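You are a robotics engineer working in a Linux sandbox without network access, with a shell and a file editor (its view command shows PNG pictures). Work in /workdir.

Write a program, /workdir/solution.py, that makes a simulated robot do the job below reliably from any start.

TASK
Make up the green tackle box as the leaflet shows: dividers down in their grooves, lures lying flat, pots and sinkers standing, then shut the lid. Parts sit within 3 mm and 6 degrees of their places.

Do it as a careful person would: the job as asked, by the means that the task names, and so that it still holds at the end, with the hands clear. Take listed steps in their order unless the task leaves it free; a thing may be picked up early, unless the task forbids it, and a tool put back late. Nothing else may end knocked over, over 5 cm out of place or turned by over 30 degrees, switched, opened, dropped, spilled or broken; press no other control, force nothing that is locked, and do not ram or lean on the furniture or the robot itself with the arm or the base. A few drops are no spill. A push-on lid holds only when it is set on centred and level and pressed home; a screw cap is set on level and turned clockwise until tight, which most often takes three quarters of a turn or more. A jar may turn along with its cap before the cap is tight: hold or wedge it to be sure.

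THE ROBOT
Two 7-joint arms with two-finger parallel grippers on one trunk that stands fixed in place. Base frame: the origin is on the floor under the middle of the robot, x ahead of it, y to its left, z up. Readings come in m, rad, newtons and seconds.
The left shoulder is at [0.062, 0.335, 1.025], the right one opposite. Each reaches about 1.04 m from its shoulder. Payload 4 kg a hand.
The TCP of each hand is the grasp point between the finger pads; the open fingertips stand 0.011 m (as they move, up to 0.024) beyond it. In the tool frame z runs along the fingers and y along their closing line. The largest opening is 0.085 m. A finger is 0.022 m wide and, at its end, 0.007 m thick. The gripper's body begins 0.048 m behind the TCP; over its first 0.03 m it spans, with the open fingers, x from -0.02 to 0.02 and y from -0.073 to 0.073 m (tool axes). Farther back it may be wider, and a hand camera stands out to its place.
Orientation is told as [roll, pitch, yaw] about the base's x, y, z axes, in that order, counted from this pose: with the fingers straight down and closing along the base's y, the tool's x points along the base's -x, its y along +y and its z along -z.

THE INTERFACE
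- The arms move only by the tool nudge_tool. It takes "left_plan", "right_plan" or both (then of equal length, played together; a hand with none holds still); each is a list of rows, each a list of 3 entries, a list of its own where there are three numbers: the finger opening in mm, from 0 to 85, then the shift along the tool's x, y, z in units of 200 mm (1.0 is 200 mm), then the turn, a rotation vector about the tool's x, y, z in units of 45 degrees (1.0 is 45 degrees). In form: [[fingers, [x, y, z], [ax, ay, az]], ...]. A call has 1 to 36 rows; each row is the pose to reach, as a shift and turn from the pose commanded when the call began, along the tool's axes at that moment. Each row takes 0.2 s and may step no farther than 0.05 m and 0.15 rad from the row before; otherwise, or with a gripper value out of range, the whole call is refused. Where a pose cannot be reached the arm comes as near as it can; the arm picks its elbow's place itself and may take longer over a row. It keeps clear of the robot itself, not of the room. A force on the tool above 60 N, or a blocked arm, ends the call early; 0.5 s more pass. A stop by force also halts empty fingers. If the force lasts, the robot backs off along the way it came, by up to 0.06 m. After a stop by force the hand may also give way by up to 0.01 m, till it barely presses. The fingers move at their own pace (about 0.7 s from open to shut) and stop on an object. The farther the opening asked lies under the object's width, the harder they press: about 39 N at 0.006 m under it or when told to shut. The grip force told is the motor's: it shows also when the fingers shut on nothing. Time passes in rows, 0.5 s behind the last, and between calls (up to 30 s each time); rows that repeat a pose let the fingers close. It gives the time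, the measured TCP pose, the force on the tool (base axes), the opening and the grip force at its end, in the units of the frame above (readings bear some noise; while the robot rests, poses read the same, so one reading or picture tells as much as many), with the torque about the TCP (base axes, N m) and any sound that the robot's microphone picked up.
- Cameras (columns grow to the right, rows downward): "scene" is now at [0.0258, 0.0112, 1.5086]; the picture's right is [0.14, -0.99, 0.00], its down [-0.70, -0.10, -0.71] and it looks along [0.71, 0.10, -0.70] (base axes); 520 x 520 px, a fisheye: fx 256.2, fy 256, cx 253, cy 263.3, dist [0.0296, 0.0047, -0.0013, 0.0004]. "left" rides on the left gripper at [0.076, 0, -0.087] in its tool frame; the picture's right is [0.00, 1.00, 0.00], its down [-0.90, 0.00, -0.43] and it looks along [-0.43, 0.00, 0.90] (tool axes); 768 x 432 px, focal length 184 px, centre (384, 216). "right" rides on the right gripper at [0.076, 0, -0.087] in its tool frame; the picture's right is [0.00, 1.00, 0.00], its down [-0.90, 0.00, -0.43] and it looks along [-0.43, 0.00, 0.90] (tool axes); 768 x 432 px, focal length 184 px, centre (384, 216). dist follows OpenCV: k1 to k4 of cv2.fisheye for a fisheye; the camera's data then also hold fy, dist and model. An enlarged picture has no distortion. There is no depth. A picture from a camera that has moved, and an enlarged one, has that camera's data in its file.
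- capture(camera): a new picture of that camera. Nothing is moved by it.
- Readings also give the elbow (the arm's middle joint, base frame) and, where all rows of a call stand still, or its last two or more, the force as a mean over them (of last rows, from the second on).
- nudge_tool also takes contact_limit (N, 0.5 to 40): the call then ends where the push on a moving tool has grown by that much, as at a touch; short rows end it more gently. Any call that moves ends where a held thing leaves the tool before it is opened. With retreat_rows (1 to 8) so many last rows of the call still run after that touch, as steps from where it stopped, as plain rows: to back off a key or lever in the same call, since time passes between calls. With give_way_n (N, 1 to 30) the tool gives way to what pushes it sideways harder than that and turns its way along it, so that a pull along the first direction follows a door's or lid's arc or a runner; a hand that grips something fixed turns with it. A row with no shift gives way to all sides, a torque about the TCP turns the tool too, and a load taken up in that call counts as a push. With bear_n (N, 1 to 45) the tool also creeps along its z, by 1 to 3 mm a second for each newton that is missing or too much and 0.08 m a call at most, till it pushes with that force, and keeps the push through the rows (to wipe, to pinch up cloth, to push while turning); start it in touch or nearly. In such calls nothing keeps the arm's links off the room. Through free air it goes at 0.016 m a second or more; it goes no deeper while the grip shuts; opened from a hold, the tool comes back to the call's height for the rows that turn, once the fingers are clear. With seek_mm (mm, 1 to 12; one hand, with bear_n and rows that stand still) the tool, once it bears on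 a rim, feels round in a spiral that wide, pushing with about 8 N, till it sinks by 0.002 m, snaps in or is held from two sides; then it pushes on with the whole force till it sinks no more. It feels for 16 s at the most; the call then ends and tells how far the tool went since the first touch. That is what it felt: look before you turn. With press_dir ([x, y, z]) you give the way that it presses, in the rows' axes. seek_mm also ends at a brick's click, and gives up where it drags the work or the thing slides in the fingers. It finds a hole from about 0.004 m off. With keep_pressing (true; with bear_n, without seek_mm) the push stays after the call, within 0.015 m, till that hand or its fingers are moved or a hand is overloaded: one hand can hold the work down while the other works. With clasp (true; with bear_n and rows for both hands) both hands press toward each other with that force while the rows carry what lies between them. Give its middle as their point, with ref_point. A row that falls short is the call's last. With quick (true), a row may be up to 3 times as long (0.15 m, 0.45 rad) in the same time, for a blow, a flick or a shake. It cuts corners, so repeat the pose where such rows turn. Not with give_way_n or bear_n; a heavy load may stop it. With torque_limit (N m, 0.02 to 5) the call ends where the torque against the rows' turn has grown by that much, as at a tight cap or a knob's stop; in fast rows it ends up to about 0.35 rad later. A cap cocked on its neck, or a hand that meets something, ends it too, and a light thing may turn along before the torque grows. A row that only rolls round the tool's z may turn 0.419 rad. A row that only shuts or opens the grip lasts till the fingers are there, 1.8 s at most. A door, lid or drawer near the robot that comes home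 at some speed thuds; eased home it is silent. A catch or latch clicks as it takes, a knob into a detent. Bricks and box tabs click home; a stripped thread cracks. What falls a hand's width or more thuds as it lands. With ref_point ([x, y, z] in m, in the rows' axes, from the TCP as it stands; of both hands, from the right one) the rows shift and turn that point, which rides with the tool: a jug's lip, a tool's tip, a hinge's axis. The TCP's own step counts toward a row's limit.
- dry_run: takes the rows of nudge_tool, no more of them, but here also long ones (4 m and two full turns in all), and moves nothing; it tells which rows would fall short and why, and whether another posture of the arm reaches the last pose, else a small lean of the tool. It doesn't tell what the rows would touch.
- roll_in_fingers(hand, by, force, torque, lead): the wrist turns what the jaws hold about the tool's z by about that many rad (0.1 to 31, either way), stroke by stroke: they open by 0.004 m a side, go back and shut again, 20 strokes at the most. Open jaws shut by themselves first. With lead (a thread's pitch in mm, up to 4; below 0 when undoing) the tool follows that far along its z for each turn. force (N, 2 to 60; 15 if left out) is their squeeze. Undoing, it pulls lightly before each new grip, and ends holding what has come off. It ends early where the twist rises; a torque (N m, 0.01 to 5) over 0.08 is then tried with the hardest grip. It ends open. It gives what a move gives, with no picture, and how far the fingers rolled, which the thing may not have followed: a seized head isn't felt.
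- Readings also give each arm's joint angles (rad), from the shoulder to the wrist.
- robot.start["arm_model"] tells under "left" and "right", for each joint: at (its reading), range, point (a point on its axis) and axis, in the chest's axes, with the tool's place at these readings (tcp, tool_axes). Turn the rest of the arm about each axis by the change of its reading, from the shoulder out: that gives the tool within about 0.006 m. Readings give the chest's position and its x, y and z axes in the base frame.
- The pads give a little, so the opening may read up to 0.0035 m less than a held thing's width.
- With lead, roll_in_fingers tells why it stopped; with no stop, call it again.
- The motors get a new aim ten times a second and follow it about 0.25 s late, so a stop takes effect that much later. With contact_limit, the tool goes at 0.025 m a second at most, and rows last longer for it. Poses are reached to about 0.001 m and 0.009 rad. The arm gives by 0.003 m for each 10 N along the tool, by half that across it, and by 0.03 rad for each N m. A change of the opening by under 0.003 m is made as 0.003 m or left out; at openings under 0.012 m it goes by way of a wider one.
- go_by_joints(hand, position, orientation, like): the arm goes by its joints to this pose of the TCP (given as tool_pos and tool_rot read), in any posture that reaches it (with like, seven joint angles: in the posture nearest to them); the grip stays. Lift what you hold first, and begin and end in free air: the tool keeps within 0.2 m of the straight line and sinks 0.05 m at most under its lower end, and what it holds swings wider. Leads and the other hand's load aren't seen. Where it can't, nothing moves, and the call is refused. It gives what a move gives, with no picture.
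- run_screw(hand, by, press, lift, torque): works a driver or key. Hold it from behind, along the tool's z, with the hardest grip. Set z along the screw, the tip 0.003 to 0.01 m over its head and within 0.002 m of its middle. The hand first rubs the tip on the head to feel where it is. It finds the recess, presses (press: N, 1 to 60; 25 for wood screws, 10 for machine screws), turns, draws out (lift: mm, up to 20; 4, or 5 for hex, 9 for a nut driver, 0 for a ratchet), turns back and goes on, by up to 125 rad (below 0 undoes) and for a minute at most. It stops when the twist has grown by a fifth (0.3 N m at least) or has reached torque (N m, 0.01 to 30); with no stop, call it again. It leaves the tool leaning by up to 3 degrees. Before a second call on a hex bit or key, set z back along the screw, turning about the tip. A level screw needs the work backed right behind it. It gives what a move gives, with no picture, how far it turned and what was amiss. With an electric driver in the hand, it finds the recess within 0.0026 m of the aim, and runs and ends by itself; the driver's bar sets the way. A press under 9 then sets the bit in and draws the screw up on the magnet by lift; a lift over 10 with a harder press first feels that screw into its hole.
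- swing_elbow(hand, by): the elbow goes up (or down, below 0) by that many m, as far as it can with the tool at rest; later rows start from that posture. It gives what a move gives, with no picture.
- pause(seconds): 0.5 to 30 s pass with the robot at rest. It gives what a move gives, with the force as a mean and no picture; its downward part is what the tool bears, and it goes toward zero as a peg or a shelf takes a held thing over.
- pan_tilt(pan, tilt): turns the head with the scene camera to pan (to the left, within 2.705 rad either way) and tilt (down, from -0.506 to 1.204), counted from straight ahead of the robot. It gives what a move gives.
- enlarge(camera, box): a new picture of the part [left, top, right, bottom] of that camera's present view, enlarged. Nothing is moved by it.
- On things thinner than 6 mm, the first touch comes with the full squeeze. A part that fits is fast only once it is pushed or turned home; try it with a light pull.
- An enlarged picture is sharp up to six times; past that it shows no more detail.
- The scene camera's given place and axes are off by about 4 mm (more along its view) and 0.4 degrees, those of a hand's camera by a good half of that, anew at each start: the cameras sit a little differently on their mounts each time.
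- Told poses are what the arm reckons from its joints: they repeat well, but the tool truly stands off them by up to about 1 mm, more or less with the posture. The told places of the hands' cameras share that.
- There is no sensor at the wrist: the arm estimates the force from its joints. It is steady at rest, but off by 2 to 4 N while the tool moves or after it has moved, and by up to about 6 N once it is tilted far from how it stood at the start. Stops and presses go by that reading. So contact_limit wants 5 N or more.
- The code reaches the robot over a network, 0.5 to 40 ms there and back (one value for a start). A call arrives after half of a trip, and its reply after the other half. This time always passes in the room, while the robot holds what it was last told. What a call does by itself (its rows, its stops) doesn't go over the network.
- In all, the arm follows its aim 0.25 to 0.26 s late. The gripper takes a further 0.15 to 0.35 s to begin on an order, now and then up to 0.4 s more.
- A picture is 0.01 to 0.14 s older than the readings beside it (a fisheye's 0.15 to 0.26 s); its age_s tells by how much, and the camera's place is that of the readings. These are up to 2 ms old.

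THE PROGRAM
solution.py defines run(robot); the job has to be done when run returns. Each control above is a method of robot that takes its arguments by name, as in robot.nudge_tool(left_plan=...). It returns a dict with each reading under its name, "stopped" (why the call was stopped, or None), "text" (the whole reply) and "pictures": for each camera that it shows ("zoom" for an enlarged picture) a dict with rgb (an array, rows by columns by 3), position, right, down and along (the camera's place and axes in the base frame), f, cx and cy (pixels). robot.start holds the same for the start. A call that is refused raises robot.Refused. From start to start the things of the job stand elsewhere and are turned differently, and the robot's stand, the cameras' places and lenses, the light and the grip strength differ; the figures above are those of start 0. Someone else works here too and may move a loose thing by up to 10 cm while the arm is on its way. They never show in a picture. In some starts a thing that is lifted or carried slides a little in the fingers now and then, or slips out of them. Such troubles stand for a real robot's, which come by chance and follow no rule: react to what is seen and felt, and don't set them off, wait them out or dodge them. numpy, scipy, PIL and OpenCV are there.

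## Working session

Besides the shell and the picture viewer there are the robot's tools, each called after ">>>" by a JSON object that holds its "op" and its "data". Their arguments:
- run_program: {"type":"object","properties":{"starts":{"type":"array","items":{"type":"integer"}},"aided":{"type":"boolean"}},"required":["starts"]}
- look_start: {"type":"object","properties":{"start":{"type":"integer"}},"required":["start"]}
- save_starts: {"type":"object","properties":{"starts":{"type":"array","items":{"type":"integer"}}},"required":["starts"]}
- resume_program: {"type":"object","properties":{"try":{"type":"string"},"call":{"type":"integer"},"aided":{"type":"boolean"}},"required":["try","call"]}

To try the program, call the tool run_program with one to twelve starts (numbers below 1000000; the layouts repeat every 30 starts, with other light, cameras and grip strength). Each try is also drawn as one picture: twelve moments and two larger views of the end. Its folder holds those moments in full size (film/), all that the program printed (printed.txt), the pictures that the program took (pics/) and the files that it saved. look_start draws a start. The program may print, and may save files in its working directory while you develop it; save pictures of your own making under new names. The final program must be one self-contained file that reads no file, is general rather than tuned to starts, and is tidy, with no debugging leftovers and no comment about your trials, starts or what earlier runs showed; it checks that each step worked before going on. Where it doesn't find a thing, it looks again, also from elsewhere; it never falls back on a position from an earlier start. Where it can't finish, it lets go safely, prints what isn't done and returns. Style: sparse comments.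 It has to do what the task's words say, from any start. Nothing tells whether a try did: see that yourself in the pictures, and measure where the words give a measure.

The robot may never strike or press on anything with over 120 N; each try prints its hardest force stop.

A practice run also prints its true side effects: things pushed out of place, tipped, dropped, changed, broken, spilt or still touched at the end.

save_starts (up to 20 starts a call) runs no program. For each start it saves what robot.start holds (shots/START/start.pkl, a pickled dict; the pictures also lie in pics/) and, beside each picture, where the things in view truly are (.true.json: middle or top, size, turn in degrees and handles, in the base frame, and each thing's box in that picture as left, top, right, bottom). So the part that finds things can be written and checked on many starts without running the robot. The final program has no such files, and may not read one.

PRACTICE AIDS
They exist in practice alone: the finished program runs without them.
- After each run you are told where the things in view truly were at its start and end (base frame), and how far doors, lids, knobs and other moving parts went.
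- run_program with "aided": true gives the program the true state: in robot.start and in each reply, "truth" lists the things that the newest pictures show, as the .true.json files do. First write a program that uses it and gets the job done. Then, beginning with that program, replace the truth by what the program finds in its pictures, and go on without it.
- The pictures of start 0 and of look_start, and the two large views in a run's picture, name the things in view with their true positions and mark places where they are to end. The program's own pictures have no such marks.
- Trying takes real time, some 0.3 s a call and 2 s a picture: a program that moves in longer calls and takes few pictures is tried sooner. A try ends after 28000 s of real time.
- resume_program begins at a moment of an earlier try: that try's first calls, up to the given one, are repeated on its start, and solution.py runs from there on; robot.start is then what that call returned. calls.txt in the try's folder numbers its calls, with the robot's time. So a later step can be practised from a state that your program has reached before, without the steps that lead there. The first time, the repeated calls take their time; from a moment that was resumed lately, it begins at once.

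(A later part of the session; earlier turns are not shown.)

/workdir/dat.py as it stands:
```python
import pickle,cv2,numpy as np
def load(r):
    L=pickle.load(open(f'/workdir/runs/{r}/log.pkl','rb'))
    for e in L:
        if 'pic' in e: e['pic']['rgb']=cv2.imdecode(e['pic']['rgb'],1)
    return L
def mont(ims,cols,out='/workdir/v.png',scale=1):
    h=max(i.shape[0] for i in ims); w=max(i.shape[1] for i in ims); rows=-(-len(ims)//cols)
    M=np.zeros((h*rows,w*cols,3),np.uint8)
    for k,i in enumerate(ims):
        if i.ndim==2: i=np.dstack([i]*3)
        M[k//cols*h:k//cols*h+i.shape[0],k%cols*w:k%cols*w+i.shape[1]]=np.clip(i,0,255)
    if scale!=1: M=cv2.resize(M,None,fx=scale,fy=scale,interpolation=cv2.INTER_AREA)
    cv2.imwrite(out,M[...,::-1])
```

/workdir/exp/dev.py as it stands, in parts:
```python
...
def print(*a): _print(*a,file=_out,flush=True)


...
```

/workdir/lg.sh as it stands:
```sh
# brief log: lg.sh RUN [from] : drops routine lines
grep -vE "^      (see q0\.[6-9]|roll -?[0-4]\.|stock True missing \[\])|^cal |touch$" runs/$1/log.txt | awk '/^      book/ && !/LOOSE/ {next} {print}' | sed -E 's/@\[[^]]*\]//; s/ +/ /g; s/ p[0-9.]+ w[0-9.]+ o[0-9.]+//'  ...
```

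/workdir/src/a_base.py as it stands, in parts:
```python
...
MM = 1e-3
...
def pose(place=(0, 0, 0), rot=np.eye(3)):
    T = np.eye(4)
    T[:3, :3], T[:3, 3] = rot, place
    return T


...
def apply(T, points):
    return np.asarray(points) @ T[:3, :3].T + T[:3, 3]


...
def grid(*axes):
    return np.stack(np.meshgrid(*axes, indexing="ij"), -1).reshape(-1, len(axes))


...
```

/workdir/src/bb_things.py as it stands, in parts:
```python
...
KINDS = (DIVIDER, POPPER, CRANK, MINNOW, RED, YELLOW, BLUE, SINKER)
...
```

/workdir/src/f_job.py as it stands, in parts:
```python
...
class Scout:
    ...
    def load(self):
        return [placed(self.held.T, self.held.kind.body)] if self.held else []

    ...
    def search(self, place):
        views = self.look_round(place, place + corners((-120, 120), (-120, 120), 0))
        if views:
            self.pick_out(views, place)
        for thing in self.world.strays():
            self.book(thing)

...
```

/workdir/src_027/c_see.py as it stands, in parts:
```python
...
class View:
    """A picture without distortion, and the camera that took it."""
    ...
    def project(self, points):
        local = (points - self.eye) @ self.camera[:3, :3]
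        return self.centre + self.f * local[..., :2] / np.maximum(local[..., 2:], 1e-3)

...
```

View /workdir/v.png

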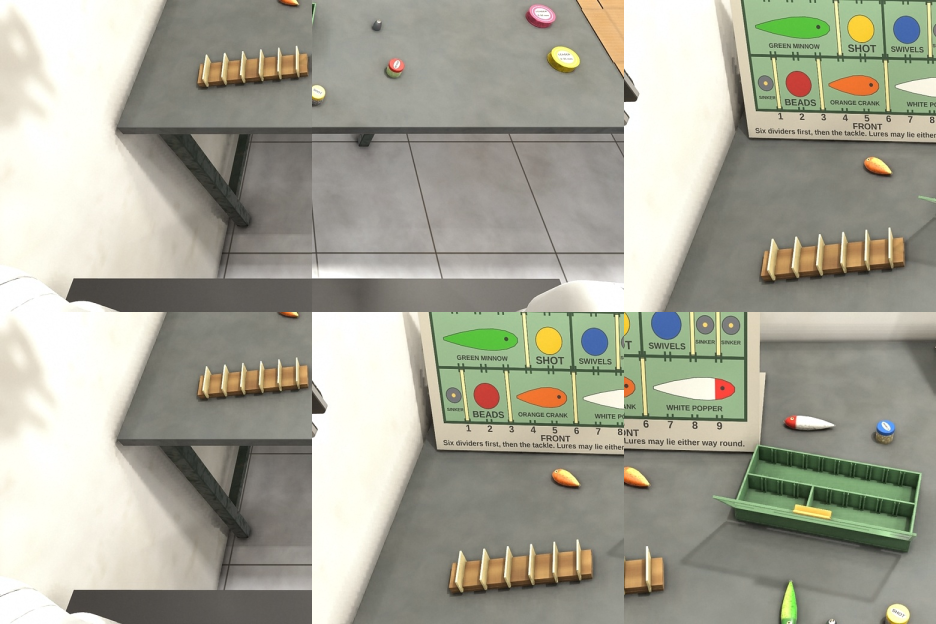

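```bash
cd /workdir; sed -n '/^def find_roll/,/^def find_lid/p' src/cc_find.py; grep -A8 -E "^\[288 |flatten white" runs/048_start137/log.txt | grep -E "roll|see" ; python - <<'EOF'
import sys; sys.path.insert(0,'/workdir')
from t0 import *
ims=[]
def top(e,name,cam=None):
    k=[k for k in KINDS if name in k.name][0]
    f=[f for f in e.get('fits',[]) if f['shape']==[k.name]]
    if not f: return
    f=max(f,key=lambda f:f['q']); v=View(e['pic'],f['camera']); T=f['T']@pose(Z*k.height*0.8)
    P=apply(T,grid(np.arange(-14,14,0.2),np.arange(-42,42,0.2),[0])[:,[1,0,2]]*MM).reshape(140,420,3)
    im=cv2.remap(v.rgb,v.project(P).astype(np.float32),None,cv2.INTER_CUBIC)
    u=[u for u in e['truth'] if name in u['name']]
    cv2.putText(im,f"t{u[0]['tilt'] if u else '?'} d{np.linalg.norm(v.eye-T[:3,3]):.2f}",(2,14),0,0.5,(255,255,0),1); return im
for name in ('popper','minnow','crank'):
  row=[]
  for r in ('048_start137','048_start133','048_start142','048_start135'):
    for e in load(r):
        if 'pic' in e and e['by'][:2]==['look','see'] or 'pic' in e and e['by'][0]=='see':
            im=top(e,name)
            if im is not None and max(f['q'] for f in e['fits'])>0.6: row.append(im); break
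  ims+=row
mont(ims,4)
EOF
```

```text
def find_roll(lure, view):
    """How far a lure is rolled about its length, told by its eye; None if the eye doesn't show."""
    kind, rolls = lure.kind, np.arange(-70, 70, 0.5) * DEG
    eye = lathe([(0.5, 0), (2.05, 0)]) + [0.355 * np.ptp(kind.cloud[:, 0]), 0.7 * MM, 0.54 * kind.height]
    eyes = eye + np.outer(np.arange(-4.5, 4.6, 0.25), X)[:, None] * MM
    pixels = view.project(apply(lure.T, eyes @ turn(-np.outer(rolls, X))[:, None] + kind.middle))
    colours = view.sample(pixels.reshape(-1, len(eye), 2)) @ np.float32([0.6, 0.6, -0.2])
    pupil, ring = colours[:, :36], colours[:, 36:]
    score = (ring.mean(1) - ring.std(1) - pupil.mean(1) - pupil.std(1)).reshape(len(rolls), -1).max(1)
    weight = np.maximum(score - 0.75 * score.max(), 0) * (np.abs(rolls - rolls[score.argmax()]) < 8 * DEG)
    return np.average(rolls, weights=weight) if score.max() > 0.2 else None


def speckles(lure, view, screens):
    """The fine pattern on a lure's upper side, laid out flat; zero where it is hidden."""
    along, angle = np.meshgrid(np.linspace(-0.3, 0.27, 130), np.linspace(-1, 1, 80))
    radius = np.interp(along, *LURE_PROFILE.T[::-1]) / 2
    points = np.dstack([along, radius * np.sin(angle), radius * np.cos(angle)]) * np.ptp(lure.kind.cloud, axis=0)
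    points = apply(lure.T, points + lure.kind.middle)
    light = view.sample(view.project(points)).mean(2)
    fine = np.clip(cv2.GaussianBlur(light, (0, 0), 0.8) - cv2.GaussianBlur(light, (0, 0), 3), -0.03, 0.03)
    blocked = hidden(view.eye, points.reshape(-1, 3), np.vstack([view.blockers, screens])).reshape(light.shape)
    return fine * ~ndimage.binary_dilation(blocked, iterations=4)


def likeness(known, pattern):
    part = known[18:-18, 8:-8]
    return cv2.matchTemplate(pattern, part, cv2.TM_CCORR_NORMED).max() if min(np.mean(a != 0) for a in (part, pattern)) > 0.4 else 0


def find_lid(box, views, angles):
      see q0.84 [ 0.2 -0.2] t172
      roll 2.4
      see q0.85 [0.9 1. ] t3
      see q0.83 [0.6 0.9] t3
      see q0.85 [-1.4  0.8] t172
      see q0.77 [-1.1  0.8] t172
      roll 1.5
      see q0.74 [1.  1.3] t3
      see q0.64 [0.8 0.9] t3
      roll 1.9
```

View /workdir/v.png

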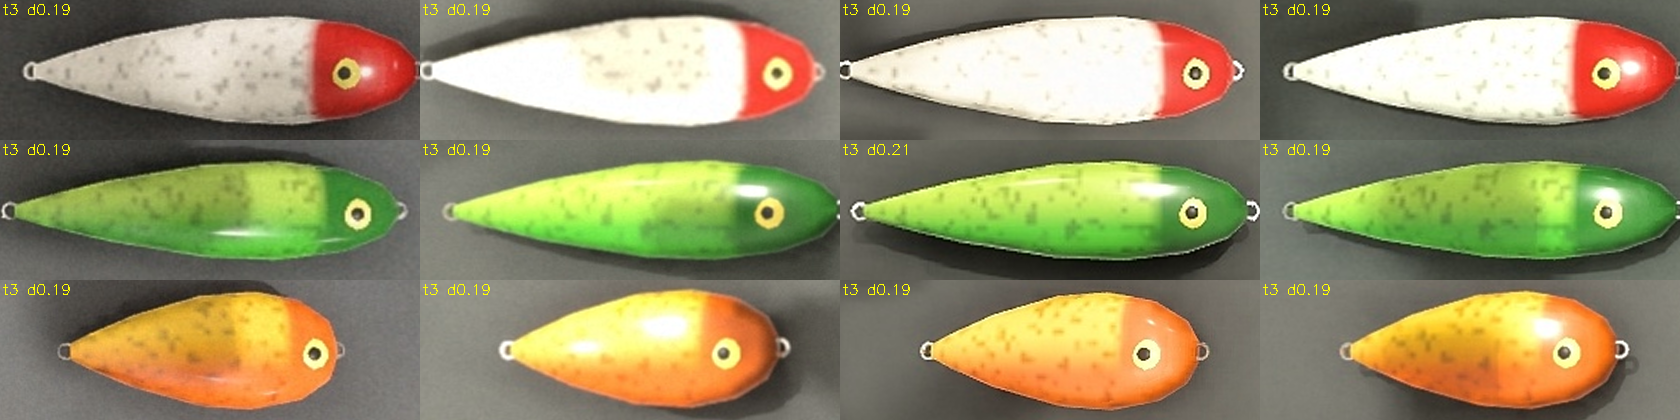

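```bash
cd /workdir; python - <<'EOF'
import glob,re
for f in sorted(glob.glob('runs/0[234]*_start*/log.txt')):
    L=open(f).read().split('\n')
    for i,l in enumerate(L):
        if "isn't where it was" in l or 'has moved' in l:
            j=max(k for k in range(i) if re.match(r'\[\d+ \d+s\]',L[k]))
            if re.search('take (white|green|orange|red|blue|yellow|sinker)',L[j]) and 'box[' not in L[j] and 'tilt' not in L[j]: print(f[5:17],re.sub('@.*','',L[j]),'looks before:',sum('see q' in x for x in L[j:i]))
EOF
awk '/^\[571/{f=1} /^\[849/{f=0} f' runs/048_start140/log.txt | grep -vE "touch|pinch" | awk '/^      book/ && !/book (2|6|7|8|11|14) / {next} {print}' | sed -E 's/@\[[^]]*\]//; s/ +/ /g' | cut -c1-60 | head -75 | paste - - -; python t32.py 048_start140 300 850
```

```text
026_start12/ [236 337s] take yellow shot pot looks before: 0
026_start16/ [215 310s] take white popper looks before: 1
026_start3/l [201 290s] take green minnow looks before: 1
026_start3/l [225 322s] take white popper looks before: 2
026_start3/l [251 371s] take sinker looks before: 2
026_start3/l [276 440s] take orange crank looks before: 2
026_start3/l [306 487s] take red bead pot looks before: 1
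026_start3/l [314 501s] take blue swivel pot looks before: 1
026_start7/l [214 288s] take red bead pot looks before: 1
026_start7/l [368 553s] take sinker looks before: 0
026_start7/l [371 570s] take sinker looks before: 0
027_start14/ [190 225s] take orange crank looks before: 1
027_start4/l [381 494s] take blue swivel pot looks before: 1
030_start21/ [222 292s] take white popper looks before: 1
036_start21/ [57 76s] take white popper looks before: 0
037_start16/ [102 175s] take green minnow looks before: 1
038_start124 [361 509s] take yellow shot pot looks before: 1
040_start122 [43 55s] take sinker looks before: 2
040_start124 [22 24s] take sinker looks before: 2
040_start124 [149 224s] take sinker looks before: 2
040_start124 [211 310s] take sinker looks before: 2
040_start125 [80 96s] take sinker looks before: 2
040_start125 [182 221s] take sinker looks before: 2
040_start125 [217 263s] take sinker looks before: 1
040_start125 [295 389s] take sinker looks before: 2
040_start125 [583 833s] take sinker looks before: 2
040_start125 [783 1124s] take sinker looks before: 2
041_start128 [537 560s] take sinker looks before: 1
042_start122 [391 515s] take yellow shot pot looks before: 1
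042_start128 [680 941s] take sinker looks before: 1
042_start129 [316 381s] take yellow shot pot looks before: 1
048_start134 [465 695s] take green minnow looks before: 1
048_start137 [254 292s] take white popper looks before: 1
048_start138 [388 503s] take yellow shot pot looks before: 1
[571 684s] check	[571 684s] inspect	 book 2 [ 1.9 -0.5 -2. ] -0.1 q0.89 
 book 6 [1.6 0.1 0. ] -0.4 q0.87 	 book 7 [ 0.1 0.1 -0. ] -0.3 q0.86 	 book 8 [ 0.3 0.3 -0. ] -0.2 q0.77 
 book 11 [-1.6 0.3 0. ] 0.0 q0.86 	 book 14 [-0.8 -0.8 -0. ] 0.0 q0.84 	[581 706s] flatten orange crank box[-10. -29. 12.]
 see q0.76 [ 1.7 -0.8] t3	 see q0.79 [ 3.7 -2. ] t3	 roll -6.1
 book 6 [-0.8 1.2 0. ] -1.6 q0.79 	[589 715s] flatten white popper box[ 72. -29. 12.]	 see q0.90 [-0.7 -0.2] t3
 see q0.83 [-1. -0.5] t3	 roll -0.0	 book 7 [ 0.9 0.6 -0. ] -0.6 q0.83 
[598 729s] flatten green minnow box[-72. 30. 12.]	 see q0.79 [ 1.1 -0.8] t3	 see q0.65 [ 1.3 -0.7] t3
 roll 1.0	 book 8 [-2.3 -0.2 -0. ] 0.7 q0.65 LOOSE	[606 740s] clear green minnow box[-74. 29. 12.]
[606 740s] shove green minnow box[-74. 29. 12.] right p1.3 w	 see q0.74 [ 0.7 -0.4] t3	 see q0.77 [ 0.9 -0.5] t3
 roll -0.0	 book 8 [ 0.2 0.4 -0. ] -0.2 q0.77 	[616 757s] check
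[616 757s] inspect	 book 2 [ 2.2 -1.5 -2.1] -0.0 q0.90 LOOSE	 book 11 [-1.5 0.3 0. ] 0.0 q0.85 
 book 14 [-0.7 -0.9 -0. ] 0.0 q0.83 	 book 6 [-0.8 1.2 0. ] -1.6 q0.86 	 book 7 [ 0.9 0.6 -0. ] -0.6 q0.85 
 book 8 [ 0.2 0.4 -0. ] -0.2 q0.76 	[625 779s] clear divider box[98. 28. 17.]	[625 779s] take divider box[98. 28. 17.] right p3.2 w2.5 o11
 see q0.81 [2.3 1.7] t0	 see q0.89 [2.5 2.4] t0	[638 799s] put right p2.3 w2.5 o9.0 lean45
 see q0.92 [2.6 1.8] t0	 book 2 [-0.3 -0.2 -0. ] 0.2 q0.92 	[652 810s] check
[652 810s] inspect	 book 11 [-1.3 0.3 0. ] 0.0 q0.85 	 book 14 [-0.6 -0.9 -0. ] 0.0 q0.84 
 book 6 [-0.8 1.2 0. ] -1.6 q0.86 	 book 7 [ 0.9 0.6 -0. ] -0.6 q0.84 	 book 8 [ 0.2 0.4 -0. ] -0.2 q0.77 
 book 2 [ 1.8 -0. -1.9] -0.0 q0.90 	[661 834s] flatten orange crank box[-13. -28. 12.]	 see q0.84 [1.4 0. ] t3
 see q0.79 [ 1.9 -0.5] t3	 roll -5.3	 book 6 [ 1. 1. -0.] -1.1 q0.79 
[669 855s] flatten white popper box[ 73. -29. 12.]	 see q0.89 [-0.5 -0.2] t3	 see q0.86 [-0.5 -0.3] t3
 roll -0.1	 book 7 [ 0.3 0.9 -0. ] -0.6 q0.86 	[677 866s] flatten green minnow box[-72. 30. 12.]
 see q0.78 [ 2.2 -0.8] t3	 see q0.64 [ 2.6 -0.7] t3	 roll 0.3
 book 8 [-2.8 -0.6 -0. ] 0.8 q0.64 LOOSE	[685 877s] clear green minnow box[-75. 29. 12.]	[685 877s] shove green minnow box[-75. 29. 12.] right p2.0 w
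 see q0.74 [ 2.4 -1. ] t3	 see q0.76 [ 2.1 -1.2] t3	 roll 0.1
 book 8 [-0. 0.5 0. ] 0.5 q0.76 	[703 901s] check	[703 901s] inspect
300 ['see_box', 'verify'] BOX [0.535, -0.042] 156.0 | poppe 71,-31,z12 t3 y0 | crank -12,-29,z12 t3 y-1
324 ['see_box', 'put'] minno -71,30,z49 t3 y-1
334 ['see_box', 'verify'] minno -73,30,z12 t3 y-1
366 ['see_box', 'verify'] shot -0,30,z17 t0 y-0
419 ['see_box', 'verify'] swive 49,28,z17 t0 y-0
452 ['see_box', 'verify'] BOX [0.535, -0.042] 155.0 | bead -73,-30,z17 t0 y-0
485 ['see_box', 'verify'] sinke 83,30,z17 t0 y0
537 ['see_box', 'verify'] sinke 108,32,z17 t0 y-0
570 ['see_box', 'verify'] sinke -109,-31,z17 t0 y0
651 ['see_box', 'verify'] BOX [0.535, -0.042] 156.0 | sinke -110,-29,z17 t0 y0
```

```bash
cd /workdir; W=120 sh lg.sh 048_start143 | awk '/take orange/{f=1} f' | grep -vE "pinch [0-9.]+->[1-9]|^ like|^ roll" | sed 's/like0\.//g' | head -130 | paste - - | cut -c1-200
```

```text
[215 266s] take orange crank left lean40	[226 284s] put left lean40
[240 299s] take orange crank left p-0.2 w24 o41 lean0	[253 323s] put left lean0
[272 341s] take white popper left lean15	[283 359s] put left p-0.1 w22 o31 lean15
[297 374s] take white popper left p-0.5 w22 o39 lean0	 [310 387s] stopped in row 4 (left hand): the held thing left the tool
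Looking again: stopped in row 4 (left hand): the held thing left the tool; the commanded pose is now the measured one	[311 388s] survey
[318 392s] confirm white popper	 locate white popper [-246. 103. 10.] t8 q0.80 err [-1. 1. 1.] t78 2.2s
 see q0.54 [ 0.8 -1.1] t78	 see q0.53 [ 0.7 -0.9] t78
Looking again: the fingers didn't get the hold they were after	[341 447s] survey
[348 450s] confirm white popper	 locate white popper [-246. 103. 10.] t7 q0.83 err [-1. 1. 1.] t78 2.3s
 see q0.48 [-0.4 -0.6] t78	 see q0.50 [-0.4 -0.3] t78
Looking again: the fingers didn't get the hold they were after	[374 496s] survey
[381 499s] confirm white popper	 locate white popper [-246. 104. 9.] t6 q0.79 err [-0. 0. -0.] t78 1.8s
 see q0.54 [ 0. -1.2] t78	 see q0.52 [ 0.1 -1.1] t78
Looking again: the fingers didn't get the hold they were after	[402 539s] survey
[409 543s] confirm white popper	 locate white popper [-247. 102. 11.] t9 q0.71 err [-2. 1. 1.] t78 1.8s
 locate sinker [ 69. -138. 12.] t0 q0.63 err [ 0. 1. -2.] t0 2.4s	[429 588s] turn_over white popper tilt9
[429 588s] flatten white popper tilt9	 see q0.50 [-0.6 -1.3] t78
 see q0.43 [-0.7 -1.2] t78	 see q0.51 [-1.8 0. ] t79
 see q0.56 [-0.9 0.4] t78	 see q0.44 [-3.4 2.2] t78
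 see q0.41 [-6.8 2.3] t97	 see q0.42 [-6.4 1.9] t100
 see q0.43 [-7.5 3.6] t78	 see q0.38 [-7.6 2.2] t96
 see q0.43 [-6.6 1.8] t100	 see q0.48 [-2.9 1.1] t78
 see q0.39 [-5. 1.5] t97	 see q0.42 [-5. 1.] t99
 see q0.47 [-3.2 0.8] t78	 see q0.49 [-2.4 0.9] t77
 see q0.54 [-1.2 0.6] t78	 see q0.40 [-3.6 1.1] t78
 see q0.48 [-2.7 0.1] t78	 see q0.51 [-2.3 0.2] t78
 see q0.35 [0.3 2.1] t78	[509 664s] confirm white popper tilt9
 locate white popper [-245. 103. 10.] t7 q0.83 err [-1. 0. 0.] t78 2.8s	 see q0.48 [-1.1 -1. ] t78
 see q0.51 [-0.6 -0.4] t78	Looking again: the fingers didn't get the hold they were after
[535 713s] survey	[542 716s] confirm white popper
 locate white popper [-246. 103. 11.] t9 q0.70 err [-2. 1. 1.] t78 2.4s	[552 742s] flatten white popper tilt9
 see q0.52 [ 0.6 -1.4] t78	 see q0.42 [-3.4 0.7] t78
 see q0.40 [-5.7 1.5] t102	 see q0.41 [-4. 0.6] t106
 see q0.45 [-2.8 0.4] t111	 see q0.38 [-0.2 3.8] t169
[581 777s] confirm white popper tilt9	 locate white popper [-229. 85. 9.] t0 q0.74 err [-1. 1. 0.] t172 2.5s
[602 817s] put left lean0	[623 842s] take green minnow right lean0
[634 862s] put right lean0	 book 8 [-0.7 1.7 -0. ] -2.2 q0.71 LOOSE
[652 879s] flatten green minnow box[-73. 31. 12.]	[668 898s] take yellow shot pot right p-0.5 w28 o45 lean0
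[680 916s] put right lean0	[698 931s] take blue swivel pot right p-0.1 w28 o45 lean0
[709 946s] put right lean0	[727 963s] take red bead pot right p-0.2 w28 o45 lean0
[740 978s] put right lean0	[762 998s] take sinker right lean45
[777 1022s] put right lean45	[795 1050s] take sinker right lean45
[813 1082s] put right lean45	[828 1108s] take sinker left lean45
[840 1129s] put left lean45	[860 1156s] check
[860 1156s] inspect	 book 8 [-1.3 3.4 -0. ] -2.7 q0.80 LOOSE
[869 1176s] clear green minnow box[-73. 33. 12.]	[869 1176s] flatten green minnow box[-73. 33. 12.]
 see q0.43 [-0.6 1.7] t25	 see q0.51 [1.1 0.3] t23
 see q0.55 [0.6 0.1] t20	 see q0.41 [-0.5 1.6] t25
[906 1213s] check	[906 1213s] inspect
[915 1235s] flatten orange crank box[-13. -29. 12.]	 book 6 [ 2.6 0.5 -0. ] 0.1 q0.73 LOOSE
[924 1248s] flatten white popper box[ 72. -29. 12.]	 see q0.55 [ 0.9 -0.7] t172
 see q0.59 [ 0.2 -2.7] t172	 book 7 [ 3. -0.4 0. ] 4.3 q0.59 LOOSE
[931 1255s] flatten green minnow box[-74. 29. 12.]	[940 1273s] clear white popper box[ 75. -30. 12.]
[940 1273s] shove white popper box[ 75. -30. 12.] left lean0	[960 1290s] clear orange crank box[ -9. -29. 12.]
[960 1290s] shove orange crank box[ -9. -29. 12.] left lean0	[980 1306s] check
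[980 1306s] inspect	[989 1329s] flatten green minnow box[-73. 29. 12.]
[997 1346s] flatten white popper box[ 72. -29. 12.]	 see q0.55 [ 0.9 -0.7] t172
[1005 1357s] flatten orange crank box[-12. -29. 12.]	 book 6 [4.3 0.7 0. ] -1.5 q0.60 LOOSE
[1012 1364s] clear orange crank box[ -8. -29. 12.]	 book 6 [4.3 0.7 0. ] -1.5 q0.60 LOOSE
[1012 1364s] coax orange crank box[ -8. -29. 12.] right p-0.0 w0 o0 lean0 [-0.002 0.004 0. ]	[1022 1382s] inspect
 locate orange crank [-10. -29. 12.] t0 q0.83 err [ 1. -0. -0.] t3 2.6s	 locate orange crank [-11. -29. 12.] t0 q0.54 err [ 0. -0. -0.] t3 4.2s
[1041 1427s] check	[1041 1427s] inspect
[1049 1447s] flatten green minnow box[-74. 29. 12.]	[1057 1465s] flatten white popper box[ 72. -29. 12.]
 see q0.57 [ 0.9 -0.5] t172	[1065 1479s] flatten orange crank box[-11. -29. 12.]
 see q0.58 [ 1.4 -2.4] t3	 book 6 [4.3 0.8 0. ] -1.1 q0.58 LOOSE
```

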